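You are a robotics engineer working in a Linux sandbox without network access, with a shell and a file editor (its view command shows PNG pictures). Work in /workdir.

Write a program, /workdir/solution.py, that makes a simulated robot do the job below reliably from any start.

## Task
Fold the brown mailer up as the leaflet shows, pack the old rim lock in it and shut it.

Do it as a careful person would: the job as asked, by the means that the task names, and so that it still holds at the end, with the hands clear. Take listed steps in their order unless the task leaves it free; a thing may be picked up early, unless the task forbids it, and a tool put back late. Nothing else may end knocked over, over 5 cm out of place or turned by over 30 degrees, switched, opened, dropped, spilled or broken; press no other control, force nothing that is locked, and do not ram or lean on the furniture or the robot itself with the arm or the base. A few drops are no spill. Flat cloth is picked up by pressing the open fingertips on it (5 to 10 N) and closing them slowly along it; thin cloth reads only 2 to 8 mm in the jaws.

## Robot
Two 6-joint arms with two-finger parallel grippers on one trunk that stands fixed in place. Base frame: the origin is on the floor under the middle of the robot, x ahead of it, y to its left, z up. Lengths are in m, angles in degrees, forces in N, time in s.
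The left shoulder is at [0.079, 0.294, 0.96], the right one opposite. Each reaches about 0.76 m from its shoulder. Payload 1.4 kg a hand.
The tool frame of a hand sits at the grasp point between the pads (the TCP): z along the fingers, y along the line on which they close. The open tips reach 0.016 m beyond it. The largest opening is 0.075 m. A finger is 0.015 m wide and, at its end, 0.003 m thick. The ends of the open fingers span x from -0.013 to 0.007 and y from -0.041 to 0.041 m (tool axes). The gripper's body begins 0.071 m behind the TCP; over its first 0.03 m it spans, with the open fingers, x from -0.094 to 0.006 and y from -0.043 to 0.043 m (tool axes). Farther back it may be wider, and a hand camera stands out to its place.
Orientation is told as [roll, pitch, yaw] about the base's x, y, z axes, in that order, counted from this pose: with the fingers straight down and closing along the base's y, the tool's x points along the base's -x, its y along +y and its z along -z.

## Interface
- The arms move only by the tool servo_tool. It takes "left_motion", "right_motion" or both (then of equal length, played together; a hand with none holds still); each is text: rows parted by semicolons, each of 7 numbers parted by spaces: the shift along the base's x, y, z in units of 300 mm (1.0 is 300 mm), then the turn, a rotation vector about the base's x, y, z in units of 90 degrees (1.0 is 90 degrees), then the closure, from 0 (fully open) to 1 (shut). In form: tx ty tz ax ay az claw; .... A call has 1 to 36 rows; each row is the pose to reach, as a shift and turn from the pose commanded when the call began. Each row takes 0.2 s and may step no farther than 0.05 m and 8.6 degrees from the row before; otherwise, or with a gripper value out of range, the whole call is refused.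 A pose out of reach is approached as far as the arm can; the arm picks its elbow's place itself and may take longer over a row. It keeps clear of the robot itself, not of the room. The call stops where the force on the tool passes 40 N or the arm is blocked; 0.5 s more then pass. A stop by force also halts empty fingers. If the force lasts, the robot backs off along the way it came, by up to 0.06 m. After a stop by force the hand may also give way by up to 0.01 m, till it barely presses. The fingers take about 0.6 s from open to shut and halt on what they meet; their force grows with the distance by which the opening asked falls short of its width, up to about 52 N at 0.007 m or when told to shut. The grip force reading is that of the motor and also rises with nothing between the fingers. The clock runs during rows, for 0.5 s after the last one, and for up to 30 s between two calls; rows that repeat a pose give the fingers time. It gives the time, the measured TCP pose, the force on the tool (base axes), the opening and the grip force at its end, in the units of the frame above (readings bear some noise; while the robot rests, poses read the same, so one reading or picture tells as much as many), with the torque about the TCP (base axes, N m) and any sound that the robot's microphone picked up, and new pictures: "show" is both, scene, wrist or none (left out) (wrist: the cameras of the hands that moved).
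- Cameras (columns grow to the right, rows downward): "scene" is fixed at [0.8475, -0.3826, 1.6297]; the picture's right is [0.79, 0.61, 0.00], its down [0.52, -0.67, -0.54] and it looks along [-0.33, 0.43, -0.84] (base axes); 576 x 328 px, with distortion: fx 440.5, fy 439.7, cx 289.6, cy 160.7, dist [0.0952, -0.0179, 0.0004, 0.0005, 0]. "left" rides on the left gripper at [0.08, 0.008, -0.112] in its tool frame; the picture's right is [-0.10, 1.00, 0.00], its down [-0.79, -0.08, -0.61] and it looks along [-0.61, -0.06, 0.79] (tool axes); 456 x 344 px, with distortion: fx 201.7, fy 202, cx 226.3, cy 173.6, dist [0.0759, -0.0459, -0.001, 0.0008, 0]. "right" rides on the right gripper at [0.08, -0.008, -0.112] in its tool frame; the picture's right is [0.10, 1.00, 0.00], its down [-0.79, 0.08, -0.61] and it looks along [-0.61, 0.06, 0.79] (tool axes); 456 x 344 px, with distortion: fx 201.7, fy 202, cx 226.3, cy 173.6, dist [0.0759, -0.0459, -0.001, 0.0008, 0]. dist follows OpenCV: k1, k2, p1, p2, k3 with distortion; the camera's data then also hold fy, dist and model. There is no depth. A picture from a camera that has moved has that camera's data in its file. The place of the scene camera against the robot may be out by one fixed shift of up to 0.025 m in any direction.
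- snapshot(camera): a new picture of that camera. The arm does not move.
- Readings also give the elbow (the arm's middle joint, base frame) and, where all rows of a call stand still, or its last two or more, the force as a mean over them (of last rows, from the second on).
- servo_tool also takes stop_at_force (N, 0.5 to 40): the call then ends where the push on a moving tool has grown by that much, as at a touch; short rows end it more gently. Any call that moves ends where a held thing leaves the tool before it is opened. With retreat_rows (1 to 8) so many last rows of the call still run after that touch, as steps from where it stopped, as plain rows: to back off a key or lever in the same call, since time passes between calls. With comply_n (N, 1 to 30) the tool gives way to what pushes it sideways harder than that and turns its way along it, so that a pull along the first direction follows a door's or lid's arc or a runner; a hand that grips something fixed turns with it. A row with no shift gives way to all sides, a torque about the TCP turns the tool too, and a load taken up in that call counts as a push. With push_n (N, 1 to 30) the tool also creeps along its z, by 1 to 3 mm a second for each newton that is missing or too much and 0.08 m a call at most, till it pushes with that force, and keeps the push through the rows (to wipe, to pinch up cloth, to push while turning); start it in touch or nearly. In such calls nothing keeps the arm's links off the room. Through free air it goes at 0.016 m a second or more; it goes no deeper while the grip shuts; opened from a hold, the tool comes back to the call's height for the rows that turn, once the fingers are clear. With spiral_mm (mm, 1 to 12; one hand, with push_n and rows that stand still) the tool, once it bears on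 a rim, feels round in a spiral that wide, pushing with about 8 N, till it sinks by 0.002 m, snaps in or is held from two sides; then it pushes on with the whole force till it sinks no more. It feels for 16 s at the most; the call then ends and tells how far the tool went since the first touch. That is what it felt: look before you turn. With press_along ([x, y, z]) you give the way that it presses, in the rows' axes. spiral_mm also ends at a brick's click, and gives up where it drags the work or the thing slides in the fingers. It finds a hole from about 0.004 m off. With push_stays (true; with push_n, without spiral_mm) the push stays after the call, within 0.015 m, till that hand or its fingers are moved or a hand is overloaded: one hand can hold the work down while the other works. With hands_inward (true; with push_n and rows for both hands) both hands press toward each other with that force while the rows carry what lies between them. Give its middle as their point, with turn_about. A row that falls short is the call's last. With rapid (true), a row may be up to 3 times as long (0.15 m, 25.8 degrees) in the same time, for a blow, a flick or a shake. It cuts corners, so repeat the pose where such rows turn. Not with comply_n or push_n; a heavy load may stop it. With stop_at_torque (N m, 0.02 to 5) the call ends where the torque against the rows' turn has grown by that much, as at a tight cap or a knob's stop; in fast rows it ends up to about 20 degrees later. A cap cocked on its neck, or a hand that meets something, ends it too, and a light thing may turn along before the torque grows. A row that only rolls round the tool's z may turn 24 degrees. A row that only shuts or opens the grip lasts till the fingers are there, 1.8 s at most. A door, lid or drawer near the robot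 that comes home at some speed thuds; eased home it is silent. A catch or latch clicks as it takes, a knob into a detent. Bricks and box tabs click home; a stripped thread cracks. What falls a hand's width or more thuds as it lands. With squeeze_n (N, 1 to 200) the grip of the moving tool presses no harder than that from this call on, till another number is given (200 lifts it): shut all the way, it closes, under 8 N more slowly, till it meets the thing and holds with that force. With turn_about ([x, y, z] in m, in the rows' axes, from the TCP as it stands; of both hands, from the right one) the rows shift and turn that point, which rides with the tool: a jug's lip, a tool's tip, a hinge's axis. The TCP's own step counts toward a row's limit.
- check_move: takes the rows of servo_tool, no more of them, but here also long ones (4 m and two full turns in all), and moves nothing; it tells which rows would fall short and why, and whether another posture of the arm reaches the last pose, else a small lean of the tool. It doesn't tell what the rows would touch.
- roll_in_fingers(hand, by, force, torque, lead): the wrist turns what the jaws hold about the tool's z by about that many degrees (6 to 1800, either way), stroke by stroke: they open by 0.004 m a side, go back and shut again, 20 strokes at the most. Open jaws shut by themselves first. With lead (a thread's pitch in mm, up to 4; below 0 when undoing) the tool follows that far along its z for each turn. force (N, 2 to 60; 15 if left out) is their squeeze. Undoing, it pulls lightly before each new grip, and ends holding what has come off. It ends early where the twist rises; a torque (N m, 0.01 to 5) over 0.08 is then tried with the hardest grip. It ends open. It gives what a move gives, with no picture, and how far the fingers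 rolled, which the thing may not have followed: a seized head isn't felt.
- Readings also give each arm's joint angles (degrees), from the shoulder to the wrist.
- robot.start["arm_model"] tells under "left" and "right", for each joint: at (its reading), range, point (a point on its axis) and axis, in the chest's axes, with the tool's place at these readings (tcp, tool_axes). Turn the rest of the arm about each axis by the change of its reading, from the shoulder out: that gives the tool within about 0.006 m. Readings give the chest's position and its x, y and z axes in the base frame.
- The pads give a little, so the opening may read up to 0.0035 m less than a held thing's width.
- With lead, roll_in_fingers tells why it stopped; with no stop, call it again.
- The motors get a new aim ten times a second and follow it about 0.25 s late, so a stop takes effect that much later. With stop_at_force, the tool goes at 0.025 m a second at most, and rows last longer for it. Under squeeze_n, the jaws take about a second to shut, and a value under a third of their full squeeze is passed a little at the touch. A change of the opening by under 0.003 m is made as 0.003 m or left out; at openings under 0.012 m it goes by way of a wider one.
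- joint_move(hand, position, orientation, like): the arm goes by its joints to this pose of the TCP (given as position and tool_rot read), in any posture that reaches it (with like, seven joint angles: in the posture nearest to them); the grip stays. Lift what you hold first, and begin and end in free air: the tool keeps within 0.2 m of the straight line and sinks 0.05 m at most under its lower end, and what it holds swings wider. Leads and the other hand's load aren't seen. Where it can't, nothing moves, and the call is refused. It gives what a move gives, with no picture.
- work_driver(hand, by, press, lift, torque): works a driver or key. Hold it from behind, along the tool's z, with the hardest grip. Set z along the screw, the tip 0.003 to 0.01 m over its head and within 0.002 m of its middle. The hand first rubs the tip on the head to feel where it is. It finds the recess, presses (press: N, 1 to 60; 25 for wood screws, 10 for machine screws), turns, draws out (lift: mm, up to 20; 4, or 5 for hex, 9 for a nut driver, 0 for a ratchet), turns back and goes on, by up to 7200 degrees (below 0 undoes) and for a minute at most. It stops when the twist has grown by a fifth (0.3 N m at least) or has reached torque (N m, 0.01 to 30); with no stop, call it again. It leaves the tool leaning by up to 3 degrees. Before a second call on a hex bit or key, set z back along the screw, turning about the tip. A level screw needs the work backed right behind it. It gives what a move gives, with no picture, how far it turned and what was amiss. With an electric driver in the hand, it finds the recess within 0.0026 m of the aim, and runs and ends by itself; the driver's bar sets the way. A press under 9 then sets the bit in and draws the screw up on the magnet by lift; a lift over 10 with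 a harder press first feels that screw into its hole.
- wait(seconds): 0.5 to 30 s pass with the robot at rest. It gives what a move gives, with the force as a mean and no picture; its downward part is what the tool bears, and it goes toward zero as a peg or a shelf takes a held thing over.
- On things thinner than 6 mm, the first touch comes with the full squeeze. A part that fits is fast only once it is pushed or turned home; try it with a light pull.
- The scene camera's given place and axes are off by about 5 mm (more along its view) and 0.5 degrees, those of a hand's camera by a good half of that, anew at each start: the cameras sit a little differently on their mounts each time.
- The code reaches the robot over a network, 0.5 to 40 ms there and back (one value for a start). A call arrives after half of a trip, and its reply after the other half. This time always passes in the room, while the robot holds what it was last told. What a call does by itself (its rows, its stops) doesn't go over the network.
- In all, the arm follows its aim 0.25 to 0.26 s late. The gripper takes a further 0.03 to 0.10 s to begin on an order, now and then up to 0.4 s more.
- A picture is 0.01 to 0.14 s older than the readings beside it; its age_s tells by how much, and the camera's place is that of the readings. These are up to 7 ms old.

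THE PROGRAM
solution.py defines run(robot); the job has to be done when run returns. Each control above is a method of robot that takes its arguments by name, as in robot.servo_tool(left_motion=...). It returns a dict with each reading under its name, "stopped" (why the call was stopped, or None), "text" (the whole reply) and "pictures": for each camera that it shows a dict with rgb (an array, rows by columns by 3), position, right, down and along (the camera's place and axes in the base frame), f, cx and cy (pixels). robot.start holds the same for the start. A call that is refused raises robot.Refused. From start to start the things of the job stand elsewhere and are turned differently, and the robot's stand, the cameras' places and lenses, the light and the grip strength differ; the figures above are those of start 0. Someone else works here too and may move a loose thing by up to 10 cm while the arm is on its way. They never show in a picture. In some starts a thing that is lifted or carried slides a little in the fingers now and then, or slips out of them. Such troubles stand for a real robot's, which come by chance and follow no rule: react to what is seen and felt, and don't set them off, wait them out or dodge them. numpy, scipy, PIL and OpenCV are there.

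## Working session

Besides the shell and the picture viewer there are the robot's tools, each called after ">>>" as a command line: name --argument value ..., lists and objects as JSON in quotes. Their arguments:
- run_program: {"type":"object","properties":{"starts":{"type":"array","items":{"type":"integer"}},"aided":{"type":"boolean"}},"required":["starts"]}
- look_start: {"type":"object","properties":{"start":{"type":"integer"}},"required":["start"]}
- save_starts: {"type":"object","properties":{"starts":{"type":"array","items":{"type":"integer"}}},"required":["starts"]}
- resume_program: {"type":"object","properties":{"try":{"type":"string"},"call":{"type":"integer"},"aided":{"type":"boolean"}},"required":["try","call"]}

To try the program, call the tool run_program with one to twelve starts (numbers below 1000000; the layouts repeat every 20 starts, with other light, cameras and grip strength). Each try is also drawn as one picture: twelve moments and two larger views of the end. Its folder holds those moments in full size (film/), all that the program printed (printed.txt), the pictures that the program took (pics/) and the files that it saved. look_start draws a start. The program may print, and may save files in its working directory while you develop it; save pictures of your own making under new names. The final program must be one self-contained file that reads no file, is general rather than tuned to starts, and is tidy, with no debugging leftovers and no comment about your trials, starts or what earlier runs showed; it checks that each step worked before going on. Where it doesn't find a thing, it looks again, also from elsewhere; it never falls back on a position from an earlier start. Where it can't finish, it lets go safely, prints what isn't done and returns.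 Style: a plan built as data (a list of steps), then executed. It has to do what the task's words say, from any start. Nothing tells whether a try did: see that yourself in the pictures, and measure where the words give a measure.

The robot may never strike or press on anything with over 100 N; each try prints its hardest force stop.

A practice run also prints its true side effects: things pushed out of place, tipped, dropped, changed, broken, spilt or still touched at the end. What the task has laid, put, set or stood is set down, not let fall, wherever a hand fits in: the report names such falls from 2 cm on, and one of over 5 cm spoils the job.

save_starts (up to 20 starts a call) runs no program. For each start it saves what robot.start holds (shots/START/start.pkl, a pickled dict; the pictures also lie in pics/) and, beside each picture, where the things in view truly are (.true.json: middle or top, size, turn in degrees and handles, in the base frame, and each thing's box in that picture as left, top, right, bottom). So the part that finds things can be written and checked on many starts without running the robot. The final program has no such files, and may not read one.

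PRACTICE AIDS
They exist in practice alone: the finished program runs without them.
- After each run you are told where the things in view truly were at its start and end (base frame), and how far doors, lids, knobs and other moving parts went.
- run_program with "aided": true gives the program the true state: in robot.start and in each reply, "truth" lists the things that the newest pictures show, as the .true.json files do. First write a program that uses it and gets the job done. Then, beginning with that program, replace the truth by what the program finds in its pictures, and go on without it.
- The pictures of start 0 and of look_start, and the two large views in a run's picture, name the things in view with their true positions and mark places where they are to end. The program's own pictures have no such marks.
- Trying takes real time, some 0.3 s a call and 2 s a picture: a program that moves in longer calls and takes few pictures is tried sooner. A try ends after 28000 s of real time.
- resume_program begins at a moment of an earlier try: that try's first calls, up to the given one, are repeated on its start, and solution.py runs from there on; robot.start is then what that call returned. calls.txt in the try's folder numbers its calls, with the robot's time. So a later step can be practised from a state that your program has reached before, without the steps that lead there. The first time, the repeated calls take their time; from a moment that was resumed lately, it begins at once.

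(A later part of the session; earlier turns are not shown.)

```bash
cd /workdir; sed -n 310,368p src/job.py; cat src/rig.py; cat src/dbg.py
```

```text
            self.arms.relax(arm)
            way, width = self.arms.aim[arm], self.arms.width(arm)
            with contextlib.suppress(Trouble):
                if width - way.gap > 40:
                    way = way.but(at=(*way.at[:2], 6))
                    self.arms.go({arm: way}, step=10, stop_at_force=12)
            with contextlib.suppress(Trouble):
                if way.at[2] < 200:
                    self.arms.go({arm: self.arms.where(arm)})
                    self.arms.grip(arm, min(width + 25 * (width > 0.8), OPEN))
                    back = self.arms.aim[arm].by(*way.axes[:, 2] * -30)
                    self.arms.go({arm: [back, back.by(0, 0, 60)]}, step=15)
        for arm in SIDE:
            with contextlib.suppress(Trouble):
                self.perch(arm, unlike=[self.arms.aim[arm].joints(arm)][self.surveyed:])

    # choosing where to work

    def lock_reach(self, poses):
        return np.max([self.planner(lock=False).margins(arm, LOCK_GRASPS, poses) for arm in SIDE], (0, 1))

    def lock_goal(self):
        """The nearest place where a hand can take the lock, if possible by a way that is clear of the mailer."""
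        pose, (c, s) = self.lock.pose, cs(np.arange(0, 360, 15))
        shifts = np.concatenate([far * np.column_stack([c, s, 0 * c]) for far in np.arange(0.04, 0.3, 0.03)])
        spots = np.insert(np.linspace(pose, pose + shifts, 5)[1:, :, :2], 2, TABLE, -1)
        clear = np.clip(1000 * cKDTree(self.mailer.cloud()).query(spots)[0].min(0) - 75, -5, 0)
        score = np.minimum(self.lock_reach(pose + shifts), 35) + np.minimum(self.planner().inside(spots).min(0) - 70, 0)
        return pose + shifts[np.argmax(score + clear - 100 * np.linalg.norm(shifts, axis=1))]

    def station(self, steps):
        """Slides the mailer till a step of the first stage is within reach. Gives it, its arm and its options."""
        first = [step for step in steps if step.stage == steps[0].stage]
        for carries in range(10):
            rank, step = max(((step.rank(self, self.mailer.pose[None])[0], step) for step in first), key=lambda pair: pair[0][0])
            if rank[1] >= min(ENOUGH, 14 - 2 * carries):
                side, i, j = rank[2:].astype(int)
                return step, list(SIDE)[side], step.work[i], step.hold[j] if step.hold else None
            self.carry(*self.trip(steps))
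        raise Trouble('no place to work within reach')

    def trip(self, steps):
        """The first leg of a trip to where the first of the steps, and many of the next, are within reach."""
        if not self.packed:
            self.spot_lock([self.eyes.view(camera) for camera in CAMERAS], self.lock.pose, NEARBY)
        planner, step, flat = self.planner(), steps[0], self.mailer['front'] < 45
        grasps = SLIDES if flat else HIGH_TOWS if self.packed else TOWS
        poses, cost, first_leg = planner.trips(self.mailer.pose, step.shape, grasps, 90 if flat else 180)
        some = np.flatnonzero(np.isfinite(cost))
        ranks = step.rank(self, poses[some])
        score = 2 * ranks[:, 0] - cost[some] - 3 * planner.toll(poses[some], step.shape)
        going = reached = ranks[:, 1] > ENOUGH
        if not reached.any() and self.crowded is None and not self.packed:
            self.crowded = True
            raise Trouble('the lock may be in the way')
        if not (ranks[:, 1] > -5).any():
            raise Trouble('no place to work within reach')
        for before, later in zip(steps, steps[1:7]):
            going = reached if later.stage > before.stage else going


SHORT = r'(left|right) hand out of reach.*?\(row (\d+):.*?short by ([\d.]+) m'


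class Trouble(Exception):
    """Something did not go as planned."""


class Arms:
    """Moves the hands along waypoints, making up for the joints' offsets, friction and softness."""

    def __init__(self, robot):
        self.robot, self.last, self.clicks, self.adrift, self.shortfall = robot, robot.start, 0, set(), 0.0
        self.offset = {arm: np.zeros(6) for arm in SIDE}
        self.heading = {arm: np.zeros(6) for arm in SIDE}
        self.command = {arm: self.reading(arm) for arm in SIDE}
        self.aim = {arm: self.where(arm, Way((0, 0, 0), DOWN, gap=OPEN)) for arm in SIDE}

    def reading(self, arm):
        axes = Rotation.from_euler('xyz', self.last[arm + '_tool_rot'], degrees=True).as_matrix() @ DOWN
        return np.array(self.last[arm + '_position'], float), axes

    def pose(self, arm):
        return forward(arm, inverse(arm, *self.reading(arm))[0] + self.offset[arm])[:2]

    def where(self, arm, like=None):
        like = like or self.aim[arm]
        return like.slack().holding(*self.pose(arm))

    def width(self, arm):
        return 1000 * self.last[arm + '_width']

    def go(self, paths, step=30.0, swing=7.0, dwell=0, lead=LEAD, laden=False, **options):
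        """Both hands run through their waypoints together, at most `step` mm and `swing` degrees a row."""
        paths = {arm: [self.aim[arm]] + ([ways] if isinstance(ways, Way) else list(ways))
                 for arm, ways in paths.items()}
        rows = {arm: [] for arm in paths}
        for legs in zip(*map(itertools.pairwise, paths.values())):
            count = max(math.ceil(max(1000 * np.linalg.norm(b.tcp - a.tcp) / step,
                                      np.linalg.norm(turn_of(b.axes @ a.axes.T)) / swing, 0.2)
                                  + np.linalg.norm(b.push - a.push) / 4 - 0.1) for a, b in legs)
            for arm, (a, b) in zip(paths, legs):
                rows[arm] += [a.toward(b, (i + 1) / count) for i in range(count)]
        orders = self.split({arm: self.orders(arm, ways + ways[-1:] * dwell, lead) for arm, ways in rows.items()})
        self.aim.update({arm: ways[-1] for arm, ways in rows.items()})
        self.shortfall = 0.0
        while any(orders.values()):
            done = self.send({arm: some[:36] for arm, some in orders.items()}, laden, options)
            orders = self.split({arm: some[done:] for arm, some in orders.items()})

    def track(self, paths, within=3.0, **options):
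        """Like `go`, but the first hand insists and stays where its waypoints say. Tells its last miss in mm."""
        arm, first, extra, miss = next(iter(paths)), 0, np.zeros(3), np.zeros(3)
        for k, way in enumerate(paths[arm]):
            if way.insist or k + 1 == len(paths[arm]):
                some = {each: ways[first:k + 1] for each, ways in paths.items()}
                extra, first = extra * 0.6 * (first == k and way.insist > 0), k + 1
                some[arm][-1] = way.but(push=way.push + extra)
                self.go(some, **options)
                for _ in range(max(4, round(0.6 * way.insist)) if way.insist else 0):
                    miss = way.at - self.where(arm).at
                    if np.linalg.norm(miss) > within:
                        extra = extra + 0.7 * np.linalg.solve(give(arm, way) + np.eye(3), miss)
                        extra *= min(1, way.insist / np.linalg.norm(extra))
                        lead = min(options.get('lead', LEAD), LEAD + 0.005 - np.linalg.norm(miss) / 1000)
                        self.go({arm: way.but(push=way.push + extra)}, **{**options, 'lead': max(lead, 0.06)})
                if way.stay:
                    self.go({arm: self.aim[arm]}, dwell=round(5 * way.stay))
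                    miss = way.at - self.where(arm).at
        return np.linalg.norm(miss)

    def grip(self, arm, gap, force=200):
        """Moves only the fingers, till they come to rest. Tells their opening."""
        self.aim[arm] = self.aim[arm].but(gap=gap)
        for _ in range(4):
            before = self.width(arm)
            self.send({arm: [(*self.command[arm], 1 - gap / OPEN)]}, False, {'squeeze_n': force})
            if abs(self.width(arm) - before) < 0.7 or abs(self.width(arm) - gap) < 3.5:
                break
        return self.width(arm)

    def relax(self, arm):
        """Takes the place where the hand is as its aim."""
        self.aim[arm] = self.where(arm)
        if arm in self.adrift:
            self.command[arm] = self.reading(arm)
            self.settle(arm)

    def settle(self, arm):
        """Tells the arm its pose outright, if a call was cut short or the hand is not where it should be."""
        if arm in self.adrift or math.dist(self.where(arm).at, self.aim[arm].at) > 15:
            tcp, axes = self.command[arm]
            rot = Rotation.from_matrix(axes @ DOWN).as_euler('xyz', degrees=True)
            like = np.insert(inverse(arm, tcp, axes)[0], 2, 0)
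            with contextlib.suppress(self.robot.Refused):
                self.last = self.robot.joint_move(hand=arm, position=list(tcp), orientation=list(rot), like=list(like))
                self.adrift.discard(arm)

    def orders(self, arm, ways, lead):
        """The poses to command, at most `lead` beyond the hand: it counts as blocked if it trails them by much more."""
        before, orders = self.aim[arm].joints(arm), []
        for way in ways:
            q = way.joints(arm)
            self.heading[arm] = np.clip(self.heading[arm] + (q - before) / 0.2, -1, 1)
            before = q
            bend = deflection(arm, q, way.point, way.push)
            bend *= lead / max(math.dist(forward(arm, q + bend)[0], way.tcp), lead)
            q = q - self.offset[arm] + STICTION * self.heading[arm] + bend
            orders.append((*forward(arm, q)[:2], float(np.clip(1 - way.gap / OPEN, 0, 1))))
        return orders

    def split(self, orders):
        """Divides the rows that step farther than a row may."""
        done = {arm: [(*self.command[arm], None)] for arm in orders}
        for row in zip(*orders.values()):
            legs = [(done[arm][-1], order) for arm, order in zip(orders, row)]
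            count = 1 + int(max(max(np.linalg.norm(b[0] - a[0]) / 0.049, np.linalg.norm(turn_of(b[1] @ a[1].T)) / 8.4)
                                for a, b in legs))
            for arm, (a, b) in zip(orders, legs):
                done[arm] += [(a[0] + (b[0] - a[0]) * t, turn(turn_of(b[1] @ a[1].T) * t) @ a[1], b[2])
                              for t in np.arange(1, count + 1) / count]
        return {arm: some[1:] for arm, some in done.items()}

    def send(self, orders, laden, options):
        """Plays the rows, and tells how many of them are done with."""
        motions = {}
        for arm, some in orders.items():
            tcp, axes = self.command[arm]
            rows = [(*(p - tcp) / 0.3, *turn_of(m @ axes.T) / 90, claw) for p, m, claw in some]
            motions[arm + '_motion'] = ';'.join(' '.join('%.6f' % x for x in row) for row in rows)
        self.last = self.robot.servo_tool(**motions, **options)
        stop, text = self.last['stopped'], self.last['text']
        self.clicks += 'heard: click' in text
        short = {arm: (int(row), float(by)) for arm, row, by in re.findall(SHORT, text)}
        done = min([row for row, _ in short.values()] + [36])
        for arm, some in orders.items():
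            tcp, axes, _ = some[:done][-1]
            if arm in short:
                tcp = tcp + short[arm][1] * unit(self.reading(arm)[0] - tcp)
            self.command[arm] = tcp, axes
        self.command.update({arm: self.reading(arm) for arm in SIDE if stop})
        self.adrift |= set(SIDE if stop else short)
        self.shortfall += sum(by for _, by in short.values())
        if self.shortfall > 0.025:
            raise Trouble('a pose was out of reach')
        if stop and (laden or 'left the tool' not in stop):
            raise Trouble(stop)
        return max(int(re.search(r'row (\d+)', stop)[1]) - 1, 1) if stop else done


import pickle, os, time, traceback
TN={'front':'front wall','back':'back wall','lid':'lid','tuck':'tuck flap'}
for sd in SIDE: TN.update({sd+' '+a:sd+' '+b for a,b in (('front ear','front ear'),('back ear','back ear'),('outer','outer wall'),('top','wall top'),('inner','inner wall'),('wing','lid wing'))})
AB={k:({'base':'tilt'}.get(k,k[:2]) if ' ' not in k else ''.join(w[0] for w in k.split())) for k in list(TN)+['base']}
class Spy:
    def __init__(s,robot,n=0): s.r=robot; s.n=n; s.start=robot.start; s.Refused=robot.Refused; s.T={}; s.t=0; s.note(robot.start)
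    def note(s,r):
        s.now={t['name'].replace('brown mailer ',''):t for t in r.get('truth',[])}; s.T.update(s.now); s.t=r.get('time',s.t)
    def __getattr__(s,name):
        def f(**k):
            s.n+=1; r=getattr(s.r,name)(**k); s.note(r); return r
        return f
def fv(x): return '('+' '.join('%.0f'%y for y in np.round(x)+0)+')'
def out(*a,f='out.txt'): print(*a,file=open(f,'a'))
def patch(J):
    R=J.robot; A=J.arms; J.log=[]
    def tp():
        m=R.T.get('brown mailer'); return np.array([*m['centre'][:2],m['yaw']]) if m else J.mailer.pose
    def ta():
        a={k:R.now[n]['now'] for k,n in TN.items() if n in R.now and 'now' in R.now[n]}
        if 'brown mailer' in R.now: a['base']=R.now['brown mailer'].get('tilt',0)
        return a
    def both_out(*a): out(*a); out(*a,f='trace.txt')
    J.out=both_out; prev={}
    send=A.send
    def send2(o,l,k):
        try: return send(o,l,k)
        finally:
            p=tp(); M=spin(2,-p[2]); c=np.array([*p[:2]*1000,0]); a=ta(); ch={k:v for k,v in a.items() if abs(v-prev.get(k,0))>=2}; prev.update(ch)
            s='  %d t%.0f box%s'%(R.n,R.t,fv(p*[1000,1000,1]))
            for h in o:
                w=A.where(h); s+=' |%s%s e%s w%.0f'%(h[0],fv(M@(w.at-c)),fv(M@(w.at-A.aim[h].at)),A.width(h))
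            lk=R.now.get('old rim lock')
            if lk and math.dist(lk['centre'],prev.get('lk',(0,0,0)))>.004: prev['lk']=lk['centre']; both_out('    %d lock at'%R.n,fv(np.array(lk['centre'])*1000),lk['yaw'])
            s+=' '+' '.join('%s=%.0f'%(AB[k],v) for k,v in ch.items()); out(s,f='trace.txt')
            for line in A.last['text'].split('\n'):
                if 'heard' in line or 'stopped' in line: both_out('    %d'%R.n,line[:90])
                elif 'out of reach' in line: both_out('    %d'%R.n,line.replace('hand out of reach, approached as far as the arm can','')[:90],*[fv(A.last[h+'_joint angles']) for h in SIDE])
    A.send=send2
    go=A.go
    def go2(paths,**k):
        paths={h:[w] if isinstance(w,Way) else list(w) for h,w in paths.items()}
        if not FINE or k.get('step',30)>20: return go(paths,**k)
        for i in range(max(map(len,paths.values()))): go({h:w[min(i,len(w)-1)] for h,w in paths.items()},**k)
    A.go=go2
    def wrap_(name,after):
        fn=getattr(J,name)
        def g(*a,**k):
            r=fn(*a,**k); after(r,*a,**k); return r
        setattr(J,name,g)
    view=J.eyes.view; seen=[]
    def view2(c):
        v=view(c); v.call=R.n; seen.append(v); return v
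    J.eyes.view=view2
    def shot(views,tag):
        ims=[]
        for v in views:
            im=np.clip((v.picture['rgb']/255.)**.8*255,0,255).astype(np.uint8); im[v.hidden>0]=im[v.hidden>0]*[.8,.8,.8]+[0,0,30]
            for t,c in zip((J.mailer,J.lock,J.leaflet),((0,255,0),(0,255,255),(255,0,255))):
                for f in t.shown():
                    p=v.project(f)
                    if np.isfinite(p).all(): cv2.polylines(im,[(16*p.clip(-9999,9999)).astype(np.int32)],True,c,1,cv2.LINE_AA,4)
            ims.append(cv2.copyMakeBorder(im,0,344-im.shape[0],0,0,0))
        os.makedirs('looks',exist_ok=True); cv2.imwrite('looks/%04d%s.jpg'%(R.n,tag),np.hstack(ims)[...,::-1])
    look=J.look
    def look2(*a,**k):
        rec=dict(before=J.mailer.state.copy(),errors=J.eyes.errors.copy(),sureness=J.eyes.sureness.copy(),a=[list(x) for x in a],k=k,last={k:v for k,v in A.last.items() if k not in('pictures','text')},edge=J.edge,leaflet=J.leaflet.state.copy(),lock=J.lock.state.copy()); del seen[:]
        try: return look(*a,**k)
        finally:
            p=tp(); e=J.mailer.pose-p; an=ta(); rec.update(after=J.mailer.state.copy(),calls=[(v.camera,v.call) for v in seen],true=p,angles=an); J.log.append(rec); shot(seen,'')
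            bad=' '.join('%s %.0f/%.0f'%(AB[k],J.mailer[k],v) for k,v in an.items() if abs(J.mailer[k]-v)>8)
            err=np.r_[(spin(2,-p[2])@e)[:2]*1000,wrap(e[2])]; line='   look %d err%s cov%.2f %s'%(R.n,fv(err),np.median(cover(seen,'brown',J.mailer) or [1]),bad)
            (both_out if bad or abs(err).max()>4.5 else lambda x:out(x,f='trace.txt'))(line)
    J.look=look2
    def lock_err(r,views,*a):
        t=R.T.get('old rim lock'); shot(views[-3:],'L')
        both_out('   lock %d %s cov%.2f'%(R.n,r,max(cover(views,'iron',J.lock,J.leaflet.shown()+J.mailer.shown()[1:]),default=0)),fv(np.r_[(J.lock.pose[:2]-t['centre'][:2])*1000,(J.lock.pose[2]-t['yaw']+90)%180-90]) if t else '')
    wrap_('spot_lock',lock_err); wrap_('stroke',lambda r,*a:out('   stroke miss %.0f'%r,f='trace.txt'))
    wrap_('carry',lambda r,o,route,end:both_out(' carried %s %d to%s miss%s'%('+'.join(h+fv(x.ways[-1].at) for h,x in o.items()),len(route),fv(end*[1000,1000,1]),fv(np.r_[(tp()-end)[:2]*1000,wrap(tp()[2]-end[2])]))))
    wrap_('station',lambda r,steps:both_out(' > %s: %s m%.0f opt %d/%s'%(r[0].name,r[1],r[0].rank(J,J.mailer.pose[None])[0,1],r[0].work.index(r[2]),r[3] and r[0].hold.index(r[3]))))
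    wrap_('survey',lambda r:both_out('survey t%.0f'%R.t,J.edge.round(3),J.leaflet.pose.round(2),'\n',J.eyes.errors.round(1).tolist()))
    def seat():
        m,l=R.T['brown mailer'],R.T['old rim lock']; return fv((spin(2,-m['yaw'])@(np.array(l['centre'])-m['centre']))*1000)+'%.0f'%wrap(l['yaw']-m['yaw'])
    wrap_('shift_lock',lambda r,arm,put,shift:both_out('  shifted by %.0f'%shift)); J.seat=seat
    att=J.attempt
    def att2(plan,steps,again):
        pickle.dump(dict(n=R.n,arms={k:getattr(A,k) for k in('offset','heading','command','clicks','adrift')},aim={h:a.__dict__ for h,a in A.aim.items()},eyes={k:getattr(J.eyes,k) for k in('errors','sureness','mounts')},things=[t.state for t in(J.mailer,J.lock,J.leaflet)],edge=J.edge,packed=J.packed,crowded=J.crowded,start=R.start,T=R.T),open('m%d.pkl'%R.n,'wb'))
        both_out('MARK %d t%.0f stage %d'%(R.n,R.t,steps[0].stage)); J.packed and steps[0].stage in(8,10) and both_out('  seat',seat()); pickle.dump(J.log,open('log.pkl','wb'))
        J.count=getattr(J,'count',0)+1
        if R.t>LIMIT or steps[0].stage>UPTO or J.count>COUNT: raise KeyboardInterrupt
        try: att(plan,steps,again)
        except Trouble as e: both_out('TROUBLE %d'%R.n,e); raise
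    J.attempt=att2
def run(robot):
    spy=Spy(robot); d=None
    for f in STATES:
        x=pickle.load(open(f,'rb'))
        if np.allclose(x['start']['chest position'],robot.start['chest position'],atol=1) and len(STATES)==1: d=x
    if d: spy.start=dict(robot.start,pictures=d['start']['pictures']); spy.n=d['n']; spy.T={**d['T'],**spy.T}
    J=Job(spy); t0=time.time()
    if d:
        J.arms.__dict__.update(d['arms']); J.arms.aim={h:Way(**a) for h,a in d['aim'].items()}; J.eyes.__dict__.update(d['eyes']); J.edge=d['edge']; J.packed=d['packed']; J.crowded=d.get('crowded'); J.surveyed=True
        for t,st in zip((J.mailer,J.lock,J.leaflet),d['things']): t.state=st
    patch(J)
    try:
        J.work_off(PLAN)
    except Trouble as e: J.out('TROUBLE',e)
    except KeyboardInterrupt: pass
    except Exception: J.out('\n'.join(traceback.format_exc().split('\n')[-8:]))
    pickle.dump(J.log,open('log.pkl','wb'))
    J.out('END t%.0f real%.0f'%(spy.t,time.time()-t0),[s.name for s in PLAN if not s.is_done(J)][:2],' '.join('%s%.0f'%(AB[k],spy.T[n]['now']) for k,n in TN.items() if n in spy.T and 'now' in spy.T[n] and abs(spy.T[n]['now']-90)>6))
```

```bash
cd /workdir; cat src/plan.py
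```

```text
# ---------------------------------------------------------------- planning

AMPLE, ENOUGH = 25.0, 8.0
STEPS, LEG = (0.025, 0.025, 15.0), 0.06
NEIGHBOURS = [(1, 0, 0), (-1, 0, 0), (0, 1, 0), (0, -1, 0), (0, 0, 1), (0, 0, -1)]
LENS, SIGHT = np.array([0.08, 0, -0.112]), np.array([-0.34, 0, 0.94])
GAZES = np.array([hand(camera, lean, toward) for camera in range(0, 360, 30) for lean in (0, 15, 30, 45)
                  for toward in range(0, 360 if lean else 1, 30)])


def footprint(*half):
    """Points on the table within an outline, of which one half is given in mm."""
    return spread(both(*half), 50) / 1000 + (0, 0, TABLE)


BASE = footprint((88, -49), (88, 49))
WHOLE = footprint((110, -97), (193, -45), (193, 45), (131, 80), (116, 173), (73, 236))
WALLED = footprint((131, -65), (193, -45), (193, 45), (131, 80))
TRAY = footprint((92, -55), (105, 90))


class Option:
    """One way for a hand to do its part: waypoints in the frame of a thing, and how much less it is liked.

    A hand that holds the mailer `keeps` some creases at these angles."""

    def __init__(self, ways, cost=0.0, **keeps):
        self.ways, self.cost, self.keeps = ways, cost, keeps
        picks = np.unique(np.linspace(0, len(ways) - 1, 9).round().astype(int))
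        hardest = [way.but(push=way.push + way.insist * unit(way.push)) for way in ways if way.stay]
        self.keys = [ways[k] for k in picks] + hardest + ways[1:2] * (1 not in picks)
        self.below = [way for way in ways if way.at[2] < 0]

    def mirror(self, x=1, y=1):
        return Option([way.mirror(x, y) for way in self.ways], self.cost)


class Grasp:
    """The options of each hand that takes part in sliding the mailer, and whether they can turn it.

    The mailer `follows` this share of the hands' way along x, along y and in yaw."""

    def __init__(self, hands, cost, turns=True, follows=(1, 1, 1)):
        self.hands = {arm: tuple(options) for arm, options in hands.items()}
        self.cost, self.turns, self.follows = cost, turns, follows


def smoothed(route):
    """The poses of a route with its corners rounded."""
    route = np.array(route)
    route[:, 2] = np.unwrap(route[:, 2], period=360)
    for _ in range(3):
        route[1:-1] = (route[:-2] + 2 * route[1:-1] + route[2:]) / 4
    return route


def off_line(points, a, b):
    """How far points lie from the line of sight from a to b."""
    along = np.clip(((points - a) * (b - a)).sum(-1, keepdims=True) / ((b - a) ** 2).sum(-1, keepdims=True), 0, 1)
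    return np.linalg.norm(points - a - along * (b - a), axis=-1)


def spare(arm, ways, poses, card):
    """Room in mm between an arm at these waypoints, with what it may hold, and the mailer at each of the poses."""
    at = (limbs(arm, *stack(ways)) - (poses * (1, 1, 0))[:, None, None]) @ spin(2, poses[:, 2])[:, None]
    gaps = cKDTree(card).query(at, distance_upper_bound=0.1)[0] - np.maximum(RADII, 0.055)
    return np.minimum(1000 * gaps.min((1, 2)), AMPLE)


def bettered(best, *columns):
    """Row by row the better of two tables, whose first column is the score."""
    rows = np.column_stack(np.broadcast_arrays(*columns))
    return np.where(rows[:, :1] > best[:, :1], rows, best)


class Planner:
    """Finds where the mailer must lie, and which hand does what, for a step to be within reach."""

    def __init__(self, edge, blocks):
        self.edge, self.blocks = edge, blocks

    def inside(self, points):
        """How far points lie from the table's edge, in mm."""
        return 1000 * (points[..., :2] @ self.edge[:2] - self.edge[2])

    def toll(self, poses, shape):
        """How much it is disliked that the mailer lies near other things, under the robot or over the table's edge."""
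        points, over = placed(shape, poses), -self.inside(placed(BASE, poses)).min(-1)
        gaps = [1000 * block.distance(points).min(-1) for block in self.blocks] + [1000 * points[..., 0].min(-1) - 100]
        toll = np.maximum(15 - np.array(gaps), 0).sum(0) / 2 + np.maximum(over + 5, 0) / 10
        return toll + np.maximum(over - 40, 0) + np.maximum(45 - self.inside(points.mean(1)), 0)

    def grid(self, pose):
        """Poses all over the reachable table, with `pose` among them, and its index."""
        lines = [at + step * np.arange(math.ceil((low - at) / step), math.ceil((high - at) / step))
                 for at, step, low, high in zip(pose, STEPS, np.minimum(pose, (0.22, -0.25, pose[2] - 180)),
                                                np.maximum(pose + 1e-6, (0.6, 0.46, pose[2] + 179)))]
        index = tuple(np.abs(line - at).argmin() for line, at in zip(lines, pose))
        return np.stack(np.meshgrid(*lines, indexing='ij'), -1), index

    def trips(self, pose, shape, grasps, most=180):
        """The poses that the mailer can be slid to, what that costs, and a function that gives a trip's first leg."""
        grid, start = self.grid(pose)
        poses = grid.reshape(-1, 3)
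        tolls = self.toll(poses, shape)
        near = np.flatnonzero((tolls < 10 + tolls.reshape(grid.shape[:3])[start]) & (np.abs(poses[:, 2] - pose[2]) <= most))
        best = functools.cache(lambda arm, options: self.holds(arm, options, poses[near]).max(0))
        margins = np.array([np.min([best(*pair) for pair in grasp.hands.items()], 0) for grasp in grasps])
        toll = np.full((len(grasps), len(poses)), np.inf, np.float32)
        toll[:, near] = np.where(margins > 0, 0.5 + np.maximum(15 - margins, 0) / 5 + tolls[near] / 2, np.inf)
        toll = toll.reshape(-1, *grid.shape[:3])
        change, turning = np.array([(6 + grasp.cost, 0 if grasp.turns else np.inf) for grasp in grasps],
                                   np.float32).T[..., None, None, None]
        change = np.where(np.isfinite(toll), change, np.inf)
        cost, loose = np.full_like(toll, np.inf), np.full(grid.shape[:3], np.inf, np.float32)
        loose[start] = 0
        for _ in range(80):
            wide = np.pad(cost, ((0, 0), (1, 1), (1, 1), (0, 0)), constant_values=np.inf)
            before = np.minimum.reduce([wide[:, 2:, 1:-1], wide[:, :-2, 1:-1], wide[:, 1:-1, 2:], wide[:, 1:-1, :-2],
                                        np.roll(cost, 1, 3) + turning, np.roll(cost, -1, 3) + turning, loose + change])
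            if np.array_equal(cost, before + toll):
                break
            cost = before + toll
            loose = np.minimum(loose, cost.min(0))

        def first_leg(index, goal):
            at = np.unravel_index(index, loose.shape)
            while True:
                k, route = cost[(slice(None), *at)].argmin(), [goal]
                while True:
                    steps = [(at[0] + i, at[1] + j, (at[2] + n) % loose.shape[2]) for i, j, n in NEIGHBOURS
                             if 0 <= at[0] + i < loose.shape[0] and 0 <= at[1] + j < loose.shape[1]
                             and (grasps[k].turns or not n)]
                    step = min(steps, key=lambda entry: cost[k][entry])
                    if loose[at] + change[k][at] <= cost[k][step]:
                        break
                    at = step
                    route.insert(0, grid[at])
                if at == start:
                    return self.along(grasps[k], smoothed([pose, *(route[1:] or route)]))
                goal = grid[at]

        return poses, cost.min(0).ravel(), first_leg

    def along(self, grasp, route):
        """The options of a grasp that take the mailer farthest along a route, the hands' route, and where it gets to."""
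        route[:, 2] = route[:, 2] if grasp.turns else route[0, 2]
        route = np.array([np.interp(np.arange(0, len(route) - 0.9, 0.5), range(len(route)), line) for line in route.T]).T
        led = route[0] + (route - route[0]) / grasp.follows
        tips = [options[0].ways[-1].point for options in grasp.hands.values()]
        slip = 1000 * np.linalg.norm(placed(tips, led) - placed(tips, route), axis=-1).max(-1)
        holds = [[(option, margins) for option, margins in zip(options, self.holds(arm, options, led))]
                 for arm, options in grasp.hands.items()]
        ranked = []
        for options, margins in (zip(*choice) for choice in itertools.product(*holds)):
            least = np.where(slip < 36, np.min(margins, 0), -99)
            if len(options) > 1 and least[0] > -5:
                ends = (stack(option.ways[::3], led) for option in options)
                least = np.minimum(least, arms_apart(*ends).min(-1))
            least = np.minimum.accumulate(np.minimum(least, AMPLE))
            ranked.append((5 * (least > 0).sum() + least.mean() - sum(option.cost for option in options), options, least))
        _, options, least = max(ranked, key=lambda entry: entry[0])
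        last = max((least > -3).sum() - 1, 1)
        return dict(zip(grasp.hands, options)), led[last:0:-2][::-1], route[last]

    def margins(self, arm, options, poses):
        near = np.hypot(poses[:, 0] - 0.06, poses[:, 1] - 0.3 * SIDE[arm]) < 0.8
        margins = np.full((len(options), len(poses)), -99.0)
        if near.any():
            margins[:, near] = [np.minimum(room(arm, option.keys + option.below, poses[near], self.blocks),
                                           self.off_edge(option.below, poses[near])) for option in options]
        return margins

    def off_edge(self, ways, poses):
        """Room in mm between the table's edge and fingers that reach below the table top."""
        if not ways:
            return np.inf
        at = placed(balls(HULL[:2], *stack(ways)).reshape(-1, 3), poses)
        out = -self.inside(at)
        return (np.hypot(np.maximum(out, 0), 1000 * np.maximum(at[..., 2] - TABLE, 0)) - np.tile((15, 20), len(ways))).min(-1)

    def holds(self, arm, options, poses):
        """Like `margins`, but fingers that press down must also be over the table."""
        ends = [option.ways[-1] for option in options]
        over = self.inside(placed([way.point for way in ends], poses)).T
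        return np.minimum(self.margins(arm, options, poses), over - [[way.gap / 2 if way.push[2] else -99] for way in ends])

    def rank(self, work, hold, poses):
        """For each pose the best (score, margin, working arm, its option, the other arm's option if it holds)."""
        best = np.full((len(poses), 5), -999.0)
        clear = np.array([[apart(stack(a.keys), stack(b.ways[-1:])).min() + 5 for b in hold] or [AMPLE] for a in work])
        cost = np.add.outer([a.cost for a in work], [b.cost for b in hold] or [0])
        for side, arm in enumerate(SIDE):
            one = self.margins(arm, work, poses)
            two = self.holds(OTHER[arm], hold, poses) if hold else [AMPLE]
            for i, j in itertools.product(range(len(work)), range(len(two))):
                least = np.minimum(np.minimum(one[i], two[j]), min(clear[i, j], AMPLE))
                some = np.flatnonzero((least - cost[i, j] > best[:, 0]) & (least > -5))
                least = least[some]
                if hold and len(some):
                    ends = stack(work[i].keys[::2], poses[some]), stack(hold[j].ways[-1:], poses[some])
                    least = np.minimum(least, arms_apart(*ends[::SIDE[arm]]).min(-1) + 5)
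                best[some] = bettered(best[some], least - cost[i, j], least, side, i, j)
        return best

    def rank_transfer(self, takes, source, puts, poses, card):
        """Like `rank`, for one hand that takes a thing at `source` and puts it down, held alike, in the mailer."""
        best = np.full((len(poses), 5), -999.0)
        for (side, arm), (j, take) in itertools.product(enumerate(SIDE), enumerate(takes)):
            reach = min(room(arm, take.ways, source, self.blocks)[0], AMPLE)
            if reach > -5:
                clear = np.minimum(spare(arm, [way.on(source) for way in take.ways[::2]], poses, card), reach)
                for i in (j, j ^ 1):
                    least = np.minimum(room(arm, puts[i].ways, poses, self.blocks), clear)
                    best = bettered(best, least - take.cost, least, side, i, j)
        return best

    def rank_drag(self, options, source, goal, poses, card):
        """Like `rank`, for one hand that drags a thing from `source` to `goal`, clear of the mailer."""
        best, ends = np.full((len(poses), 5), -999.0), np.array([source, source + LEG * unit(goal - source)])
        reach = np.array([self.margins(arm, options, ends).min(-1) for arm in SIDE])
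        for side, i in np.argwhere(reach >= min(reach.max() - 3, AMPLE)):
            ways = [options[i].ways[2].on(pose) for pose in np.linspace(source, goal, 3)]
            least = spare(list(SIDE)[side], ways, poses, card) + min(reach[side, i] + 10, 0) * 99
            best = bettered(best, least - options[i].cost, least, side, i, 0)
        return best

    def aside(self, grasps, source, poses, card):
        """The arm, the grasp and the pose with which a thing is put well away from where it lies and from the mailer."""
        spots, best = poses * (1, 1, 0) + (0, 0, TABLE), (0, None, None, None)
        gaps = [block.distance(spots) for block in self.blocks] + [self.inside(spots) / 1000, poses[:, 0] - 0.2]
        gaps += [cKDTree(card).query(spots)[0], np.linalg.norm((poses - source)[:, :2], axis=1)]
        for arm in SIDE if len(poses) else ():
            reach = np.minimum(self.margins(arm, grasps, poses), self.margins(arm, grasps, source[None]))
            score = np.where(reach > 0, 1000 * np.min(gaps, 0) - 90 + np.minimum(reach, AMPLE), 0)
            k, index = np.unravel_index(score.argmax(), score.shape)
            best = max(best, (score.max(), arm, grasps[k], poses[index]), key=lambda entry: entry[0])
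        return best[1:]

    def clearance(self, arm, q, other, card):
        """Room in mm round an arm with joint angles q, given the other hand's pose and points on the mailer."""
        tcp, axes = forward(arm, q)[:2]
        at, radii = np.concatenate([limbs(arm, tcp, axes), balls(JAWS, tcp, axes)], -2), np.append(RADII, JAWS[:, 3])
        gaps = [block.distance(at) for block in self.blocks]
        gaps += [np.where(self.inside(at) > -60, at[..., 2] - TABLE, 1), card.query(at, distance_upper_bound=0.2)[0] - 0.005]
        return np.minimum.reduce([1000 * (np.min(gaps, 0) - radii).min(-1), 3 * margin(arm, tcp, axes) + 6,
                                  arms_apart(*((tcp, axes), other)[::SIDE[arm]]) - 25])

    def route(self, arm, a, b, other, card):
        """Joint angles along a free way from a to b, and the least room on it."""
        card, random, t = cKDTree(card), np.random.default_rng(0), np.linspace(0, 1, 25)[:, None]
        shapes = np.stack([3 * t * (1 - t) ** 2, 3 * t * t * (1 - t)])
        allowance = np.maximum(35 - self.clearance(arm, np.array([a, b]), other, card), 0) * np.hstack([1 - t, t]) ** 6
        bends, best = np.zeros((1, 2, 1, 6)), (-np.inf,)
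        for scatter in (30, 30, 20, 12, 6, 0):
            paths = a + (b - a) * t + (bends * shapes).sum(1)
            least = np.minimum(self.clearance(arm, paths, other, card) + allowance.sum(1), 30).min(-1)
            score = least - np.abs(np.diff(paths, axis=1)).sum((1, 2)) / 40
            k = score.argmax()
            best = max(best, (score[k], least[k], paths[k], bends[k]), key=lambda entry: entry[0])
            if best[1] >= 30 and not best[3].any():
                break
            bends = best[3] + random.normal(0, scatter, (120, 2, 1, 6))
        touch = arms_apart(*(forward(arm, best[2][6:])[:2], other)[::SIDE[arm]]).min()
        return best[2], min(best[1], 3 * touch + 12)

    def perches(self, arm, target, others, card, scene):
        """Joint angles with which the hand's camera sees a point, and how well each keeps out of the way."""
        axes, far = np.repeat(GAZES, 3, 0), np.tile([[0.31], [0.38], [0.45]], (len(GAZES), 1))
        tcp = target - far * (axes @ SIGHT) - axes @ LENS
        some = (margin(arm, tcp, axes) > 12) & ((axes @ SIGHT)[:, 2] < -0.55)
        tcp, axes, tall, card = tcp[some], axes[some], card[card[:, 2] > target[2] + 0.04], cKDTree(card)
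        q, lens = inverse(arm, tcp, axes)[0], (tcp + axes @ LENS)[:, None]
        least = np.min([self.clearance(arm, q, other, card) for other in zip(*others)], 0)
        sight = off_line(limbs(OTHER[arm], others[0][0], others[1][0]), lens, target).min(-1, initial=0.15)
        shade = off_line(limbs(arm, tcp, axes), scene, target).min(-1, initial=0.17)
        screen = off_line(tall, lens, target).min(-1, initial=0.05) * (target[2] == TABLE)
        score = 3 * np.minimum(least - 35, 0) + 200 * (sight + shade + 4 * screen) - np.maximum(q[:, 0] - 45, 0) / 2
        return q[least > 5], score[least > 5]
```

```bash
cd /workdir; sed -n 278,312p src/job.py; cat src/core.py
```

```text
        self.sprung, self.busy = {}, set()
        for arm in options:
            self.perch(arm)

    def drag(self, ways, route, load=0.0):
        """Takes each hand's waypoint along a route of poses, pushing on against the table's friction."""
        paths = {}
        for arm, way in ways.items():
            path, drag = [way.on(pose) for pose in (self.frame[arm], *route)], FRICTION * (load - way.push[2])
            pushes = [way.push + drag * unit(b.at - a.at) for a, b in zip(path, path[1:])]
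            paths[arm] = [each.but(push=push) for each, push in zip(path, pushes + pushes[-1:])]
            self.frame[arm] = route[-1]
        self.arms.go(paths, step=15 if drag else 25, lead=0.07)
        for arm in paths if drag else ():
            self.arms.track({arm: [paths[arm][-1].but(insist=3)]}, within=4, lead=0.08)

    def carry(self, options, route, end):
        """Slides the mailer along a route; empty and held by a wall, it is lifted a little."""
        ways = {arm: option.ways[-1] for arm, option in options.items()}
        for arm, option in options.items():
            self.take(arm, option, [ways[arm].on(pose) for pose in route] + [option.ways[0].on(route[-1])])
        self.drag({arm: way.by(0, 0, 0 if way.push.any() or self.packed else 4) for arm, way in ways.items()},
                  route, LOCK_WEIGHT * self.packed)
        self.mailer.pose = end
        self.release(options)
        self.look(['base'] if 8 < self.mailer['back'] < 45 else [])

    def let_go(self):
        """Sets down what is carried, opens the hands and draws them clear."""
        self.mailer.bend(self.sprung)
        self.sprung, self.busy = {}, set()
        for arm in SIDE:
            self.arms.relax(arm)
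            way, width = self.arms.aim[arm], self.arms.width(arm)
            with contextlib.suppress(Trouble):
import collections
import contextlib
import functools
import itertools
import math
import re

import cv2
import numpy as np
from scipy.spatial import cKDTree
from scipy.spatial.transform import Rotation

SIDE = {'left': 1, 'right': -1}
OTHER = {'left': 'right', 'right': 'left'}
TABLE = 0.740
OPEN = 75.0
DOWN = np.diag([-1.0, 1.0, -1.0])


def cs(degrees):
    return np.cos(np.radians(degrees)), np.sin(np.radians(degrees))


def spin(axis, degrees):
    """Rotation matrices about the x (0), y (1) or z (2) axis."""
    c, s = cs(np.asarray(degrees, float))
    m = np.zeros(c.shape + (3, 3))
    i, j = (axis + 1) % 3, (axis + 2) % 3
    m[..., axis, axis] = 1
    m[..., i, i] = m[..., j, j] = c
    m[..., j, i], m[..., i, j] = s, -s
    return m


def turn(vector):
    return Rotation.from_rotvec(np.radians(vector)).as_matrix()


def turn_of(matrix):
    return Rotation.from_matrix(matrix).as_rotvec(degrees=True)


def apply(matrix, vector):
    return (matrix @ np.asarray(vector, float)[..., None])[..., 0]


def unit(vector):
    vector = np.asarray(vector, float)
    return vector / max(np.linalg.norm(vector), 1e-9)


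def wrap(degrees):
    return (degrees + 180) % 360 - 180


def hand(camera, lean=0.0, toward=0.0):
    """Tool axes: the camera faces azimuth `camera`, then the fingers lean to point `toward`."""
    c, s = cs(toward)
    return turn(np.array([s, -c, 0]) * lean) @ spin(2, camera - 180) @ DOWN


def blade(toward, lean, flip, sway=0.0):
    """Tool axes with the flat of the fingers facing azimuth `toward` and leaning to point that way.

    The camera is to the left (flip 1) or right (-1); `sway` leans the hand toward its camera's side."""
    c, s = cs(toward)
    return turn(np.array([s, -c, 0]) * lean) @ hand(toward + 90 * flip, sway, toward - 90 * flip)


# ---------------------------------------------------------------- the arms

UPPER, FORE, WRIST, BEND = 0.2639, 0.2523, 0.074, 13.77
WRIST_AT = np.array([-0.0442, 0, -0.1662])
TIP = np.array([0.0005, 0, 0.0155])
LIMITS = np.array([[-148, 95], [-88, 118], [2, 142], [-88, 88], [2, 178], [-118, 118]], float)
STIFFNESS = np.array([80, 80, 80, 10, 10, 10.0])
LEAD = 0.1
STICTION = np.array([0.25, 0.7, 0.43, 0.4, 0.4, 0.35])
BALLS = np.array([[0, 0, 0, .012], [-.022, 0, -.065, .04], [-.065, 0, -.08, .035], [-.05, 0, -.112, .04],
                  [-.044, 0, -.174, .035], [.085, 0, -.123, .02], [-.004, .05, -.057, .011], [-.004, -.05, -.057, .011],
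                  [-.078, .045, -.069, .018], [-.078, -.045, -.069, .018]])
HULL = np.array([[0, 0, .005, .008], [-.012, 0, -.025, .02], [-.022, 0, -.065, .03], [-.078, .022, -.073, .022],
                 [-.078, -.022, -.073, .022], [-.044, 0, -.118, .03], [-.045, 0, -.16, .038], [.086, 0, -.121, .019],
                 [.042, 0, -.122, .012], [-.011, .04, -.078, .012], [-.011, -.04, -.078, .012]])
JAWS = np.array([(x, y * side, z, r) for side in (1, -1)
                 for x, y, z, r in ((0, .04, .008, .01), (-.012, .046, -.028, .016), (-.025, .05, -.062, .018), (-.068, .05, -.065, .018))])
RADII = np.append(HULL[:, 3], [0.035, 0.037, 0.051, 0.042, 0.04, 0.045, 0.075, 0.055, 0.05])


def forward(arm, q):
    """TCP, tool axes, and a point on and the direction of each joint's axis."""
    s = SIDE[arm]
    q = np.moveaxis(np.asarray(q, float), -1, 0)
    swing = spin(2, -s * q[0])
    base = np.broadcast_to([0.06, 0.3 * s, 0.96], swing.shape[:-1])
    shoulder = base + 0.02 * swing[..., 0]
    elbow = shoulder + UPPER * (swing @ spin(1, q[1]))[..., 2]
    knuckle = elbow + FORE * (swing @ spin(1, q[1] + q[2] - BEND))[..., 2]
    pitched = swing @ spin(1, q[1] + q[2] + q[3])
    wrist = knuckle + WRIST * pitched[..., 2]
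    axes = pitched @ spin(0, -s * (q[4] - 90)) @ spin(2, -s * q[5])
    across = swing[..., 1]
    return (wrist - axes @ WRIST_AT, axes, np.stack([base, shoulder, elbow, knuckle, wrist, wrist], -2),
            np.stack([-s * swing[..., 2], across, across, across, -s * pitched[..., 0], -s * axes[..., 2]], -2))


def inverse(arm, tcp, axes):
    """Joint angles, and by how much the arm is short of being stretched out."""
    s = SIDE[arm]
    w = tcp + axes @ WRIST_AT - [0.06, 0.3 * s, 0.96]
    swing = np.degrees(np.arctan2(w[..., 1], w[..., 0]))
    m = spin(2, -swing) @ axes
    pitch = np.degrees(np.arctan2(m[..., 0, 2], m[..., 2, 2])) % 360
    m = spin(1, -pitch) @ m
    yaw = np.degrees(np.arctan2(-m[..., 1, 2], m[..., 2, 2]))
    m = spin(0, -yaw) @ m
    roll = np.degrees(np.arctan2(m[..., 1, 0], m[..., 0, 0]))
    c, n = cs(pitch)
    r, z = np.hypot(w[..., 0], w[..., 1]) - 0.02 - WRIST * n, w[..., 2] - WRIST * c
    far = np.hypot(r, z)
    e = np.arccos(np.clip((far ** 2 - UPPER ** 2 - FORE ** 2) / (2 * UPPER * FORE), -1, 1))
    q1 = np.degrees(np.arctan2(r, z) - np.arctan2(FORE * np.sin(e), UPPER + FORE * np.cos(e)))
    q2 = np.degrees(e) + BEND
    return np.stack([-s * swing, q1, q2, pitch - q1 - q2, 90 - s * yaw, -s * roll], -1), UPPER + FORE - far


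def deflection(arm, q, point, force):
    """How far the soft joints must be commanded past q to push with `force` at `point`."""
    _, _, origins, axes = forward(arm, q)
    return np.degrees(apply(np.cross(axes, point[..., None, :] - origins), force) / STIFFNESS)


def give(arm, way):
    """How many mm the fingertips give for each newton, as a matrix."""
    _, _, origins, axes = forward(arm, way.joints(arm))
    levers = np.cross(axes, way.point - origins)
    return 1000 * levers.T @ (levers / STIFFNESS[:, None])


def balls(shape, tcp, axes):
    return tcp[..., None, :] + shape[..., :3] @ np.swapaxes(axes, -1, -2)


def margin(arm, tcp, axes, gap=OPEN, point=None, force=None):
    """Room in mm before a pose meets the arm's reach or strength, a joint's end or the robot's body."""
    q, slack = inverse(arm, tcp, axes)
    if force is not None and np.any(force):
        q, real = q + deflection(arm, q, point, force), forward(arm, q)[0]
        tcp, axes = forward(arm, q)[:2]
        slack = np.minimum(slack, (LEAD + 0.028 - np.linalg.norm(tcp - real, axis=-1)) / 2)
    at = balls(BALLS + np.multiply.outer(np.subtract(gap, OPEN) / 3000, np.sign(BALLS) * (0, 1, 0, 0)), tcp, axes)
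    dx, dz = at[..., 0] - 0.153, np.maximum(at[..., 2] - 0.855, 0.805 - at[..., 2])
    plate = np.hypot(np.maximum(dx, 0), np.maximum(dz, 0)) + np.minimum(np.maximum(dx, dz), 0) - BALLS[:, 3] - 0.018
    shoulder = np.linalg.norm(at - [0.06, 0.3 * SIDE[arm], 0.96], axis=-1) - BALLS[:, 3] - 0.08
    ends = np.minimum(q - LIMITS[:, 0], LIMITS[:, 1] - q).min(-1)
    return np.minimum.reduce([2000 * (slack - 0.003), 1000 * np.minimum(plate, shoulder).min(-1), 3 * (ends - 2)])


def apart(one, two):
    """Room in mm between two hands, each given as (tcp, axes)."""
    a, b = balls(HULL, *one), balls(HULL, *two)
    gaps = np.linalg.norm(a[..., :, None, :] - b[..., None, :, :], axis=-1) - HULL[:, 3, None] - HULL[:, 3]
    return 1000 * gaps.min((-1, -2))


class Way:
    """A waypoint in mm: where the fingertips are, the tool's axes, the push, and the opening.

    `finger` is -1 or 1 to place one fingertip at the point, 0 to place the middle between them.
    The hand may push up to `insist` newtons harder to get there, and then `stay` so many seconds."""

    def __init__(self, at, axes, push=(0, 0, 0), gap=0.0, finger=0.0, insist=0.0, stay=0.0):
        self.at, self.axes, self.push = np.array(at, float), axes, np.array(push, float)
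        self.gap, self.finger, self.insist, self.stay = gap, finger, insist, stay

    def but(self, **changes):
        return Way(**{**self.__dict__, **changes})

    def by(self, *shift):
        return self.but(at=self.at + shift)

    def slack(self):
        return self.but(push=(0, 0, 0), insist=0, stay=0)

    def on(self, pose):
        """From the frame of a thing at pose (x, y, yaw) to the frame of the table."""
        m = spin(2, pose[2])
        return self.but(at=m @ self.at + [1000 * pose[0], 1000 * pose[1], 0], axes=m @ self.axes, push=m @ self.push)

    def mirror(self, x=1, y=1):
        m = np.diag([x, y, 1.0])
        return self.but(at=m @ self.at, axes=m @ self.axes @ np.diag([1.0, x * y, 1]), push=m @ self.push,
                        finger=self.finger * x * y)

    def about(self, centre, vector):
        m = turn(vector)
        return self.but(at=m @ (self.at - centre) + centre, axes=m @ self.axes)

    def toward(self, other, t):
        def mix(name):
            return getattr(self, name) * (1 - t) + getattr(other, name) * t
        axes = turn(turn_of(other.axes @ self.axes.T) * t) @ self.axes
        return Way(mix('at'), axes, mix('push'), mix('gap'), mix('finger'))

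    def holding(self, tcp, axes):
        """The same waypoint with the tool at this pose."""
        point = tcp + axes @ (TIP + [0, self.finger * self.gap / 2000, 0])
        return self.but(at=(point - [0, 0, TABLE]) * 1000, axes=axes)

    def joints(self, arm):
        return inverse(arm, self.tcp, self.axes)[0]

    @property
    def point(self):
        return self.at / 1000 + [0, 0, TABLE]

    @property
    def tcp(self):
        return self.point - self.axes @ (TIP + [0, self.finger * self.gap / 2000, 0])


class Block:
    """A box on the table that the hands and the mailer keep away from. Its front may rise at a slope."""

    def __init__(self, pose, length, width, height, slope=90):
        self.pose, self.half, self.slope = np.array(pose, float), np.array([length / 2, width / 2, height]), cs(slope)

    def distance(self, points):
        local = (points - [*self.pose[:2], TABLE]) @ spin(2, self.pose[2])
        beyond, (c, s) = np.abs(local) - self.half, self.slope
        beyond[..., 1] = np.maximum(beyond[..., 1], local[..., 2] * c - (local[..., 1] + self.half[1]) * s)
        return np.linalg.norm(np.maximum(beyond, 0), axis=-1) + np.minimum(beyond.max(-1), 0)


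def placed(points, poses):
    """Points (n, 3) in metres, seen from each of the poses (x, y, yaw)."""
    poses = np.atleast_2d(poses)
    return np.asarray(points) @ np.swapaxes(spin(2, poses[:, 2]), -1, -2) + (poses * [1, 1, 0])[:, None]


def room(arm, ways, poses, blocks=()):
    """The least margin along the ways, for each pose (x, y, yaw) of the frame they are given in."""
    poses = np.atleast_2d(poses)
    tcp, axes = stack(ways, poses)
    least = margin(arm, tcp, axes, [way.gap for way in ways], placed([way.point for way in ways], poses),
                   placed([way.push for way in ways], poses * [0, 0, 1])).min(-1)
    some = least > -20
    at = limbs(arm, tcp[some], axes[some])[..., :14, :]
    for block in blocks:
        least[some] = np.minimum(least[some], 1000 * (block.distance(at) - RADII[:14]).min((-1, -2)))
    return least


def stack(ways, poses=None):
    """The tool's poses at these waypoints, if need be for each pose of the frame they are given in."""
    tcp, axes = np.array([way.tcp for way in ways]), np.array([way.axes for way in ways])
    return (tcp, axes) if poses is None else (placed(tcp, poses), spin(2, poses[:, 2])[:, None] @ axes)


def limbs(arm, tcp, axes):
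    """The centres of balls that cover the hand, the wrist's motor, the forearm and the upper arm."""
    _, _, origins, directions = forward(arm, inverse(arm, tcp, axes)[0])
    shoulder, elbow, knuckle, wrist = (origins[..., k, :] for k in range(1, 5))
    motor, fore = SIDE[arm] * directions[..., 4, :], (elbow - knuckle) / FORE
    ridge = np.cross(directions[..., 2, :], fore)
    centres = [wrist + 0.07 * motor + 0.1 * (wrist - knuckle), wrist + 0.067 * motor - 0.28 * (wrist - knuckle), knuckle]
    centres += [knuckle + along * fore + up * ridge for along, up in ((.051, .013), (.109, .028), (.165, .036), (.222, .038))]
    centres += [elbow + t * (shoulder - elbow) for t in (0.2, 0.55)]
    return np.concatenate([balls(HULL, tcp, axes), np.stack(centres, -2)], -2)


def arms_apart(left, right):
    """Room in mm between the whole arms, each given as (tcp, axes) in the base frame."""
    gaps = np.linalg.norm(limbs('left', *left)[..., None, :] - limbs('right', *right)[..., None, :, :], axis=-1)
    return 1000 * (gaps - RADII[:, None] - RADII).min((-1, -2)) - 10
```

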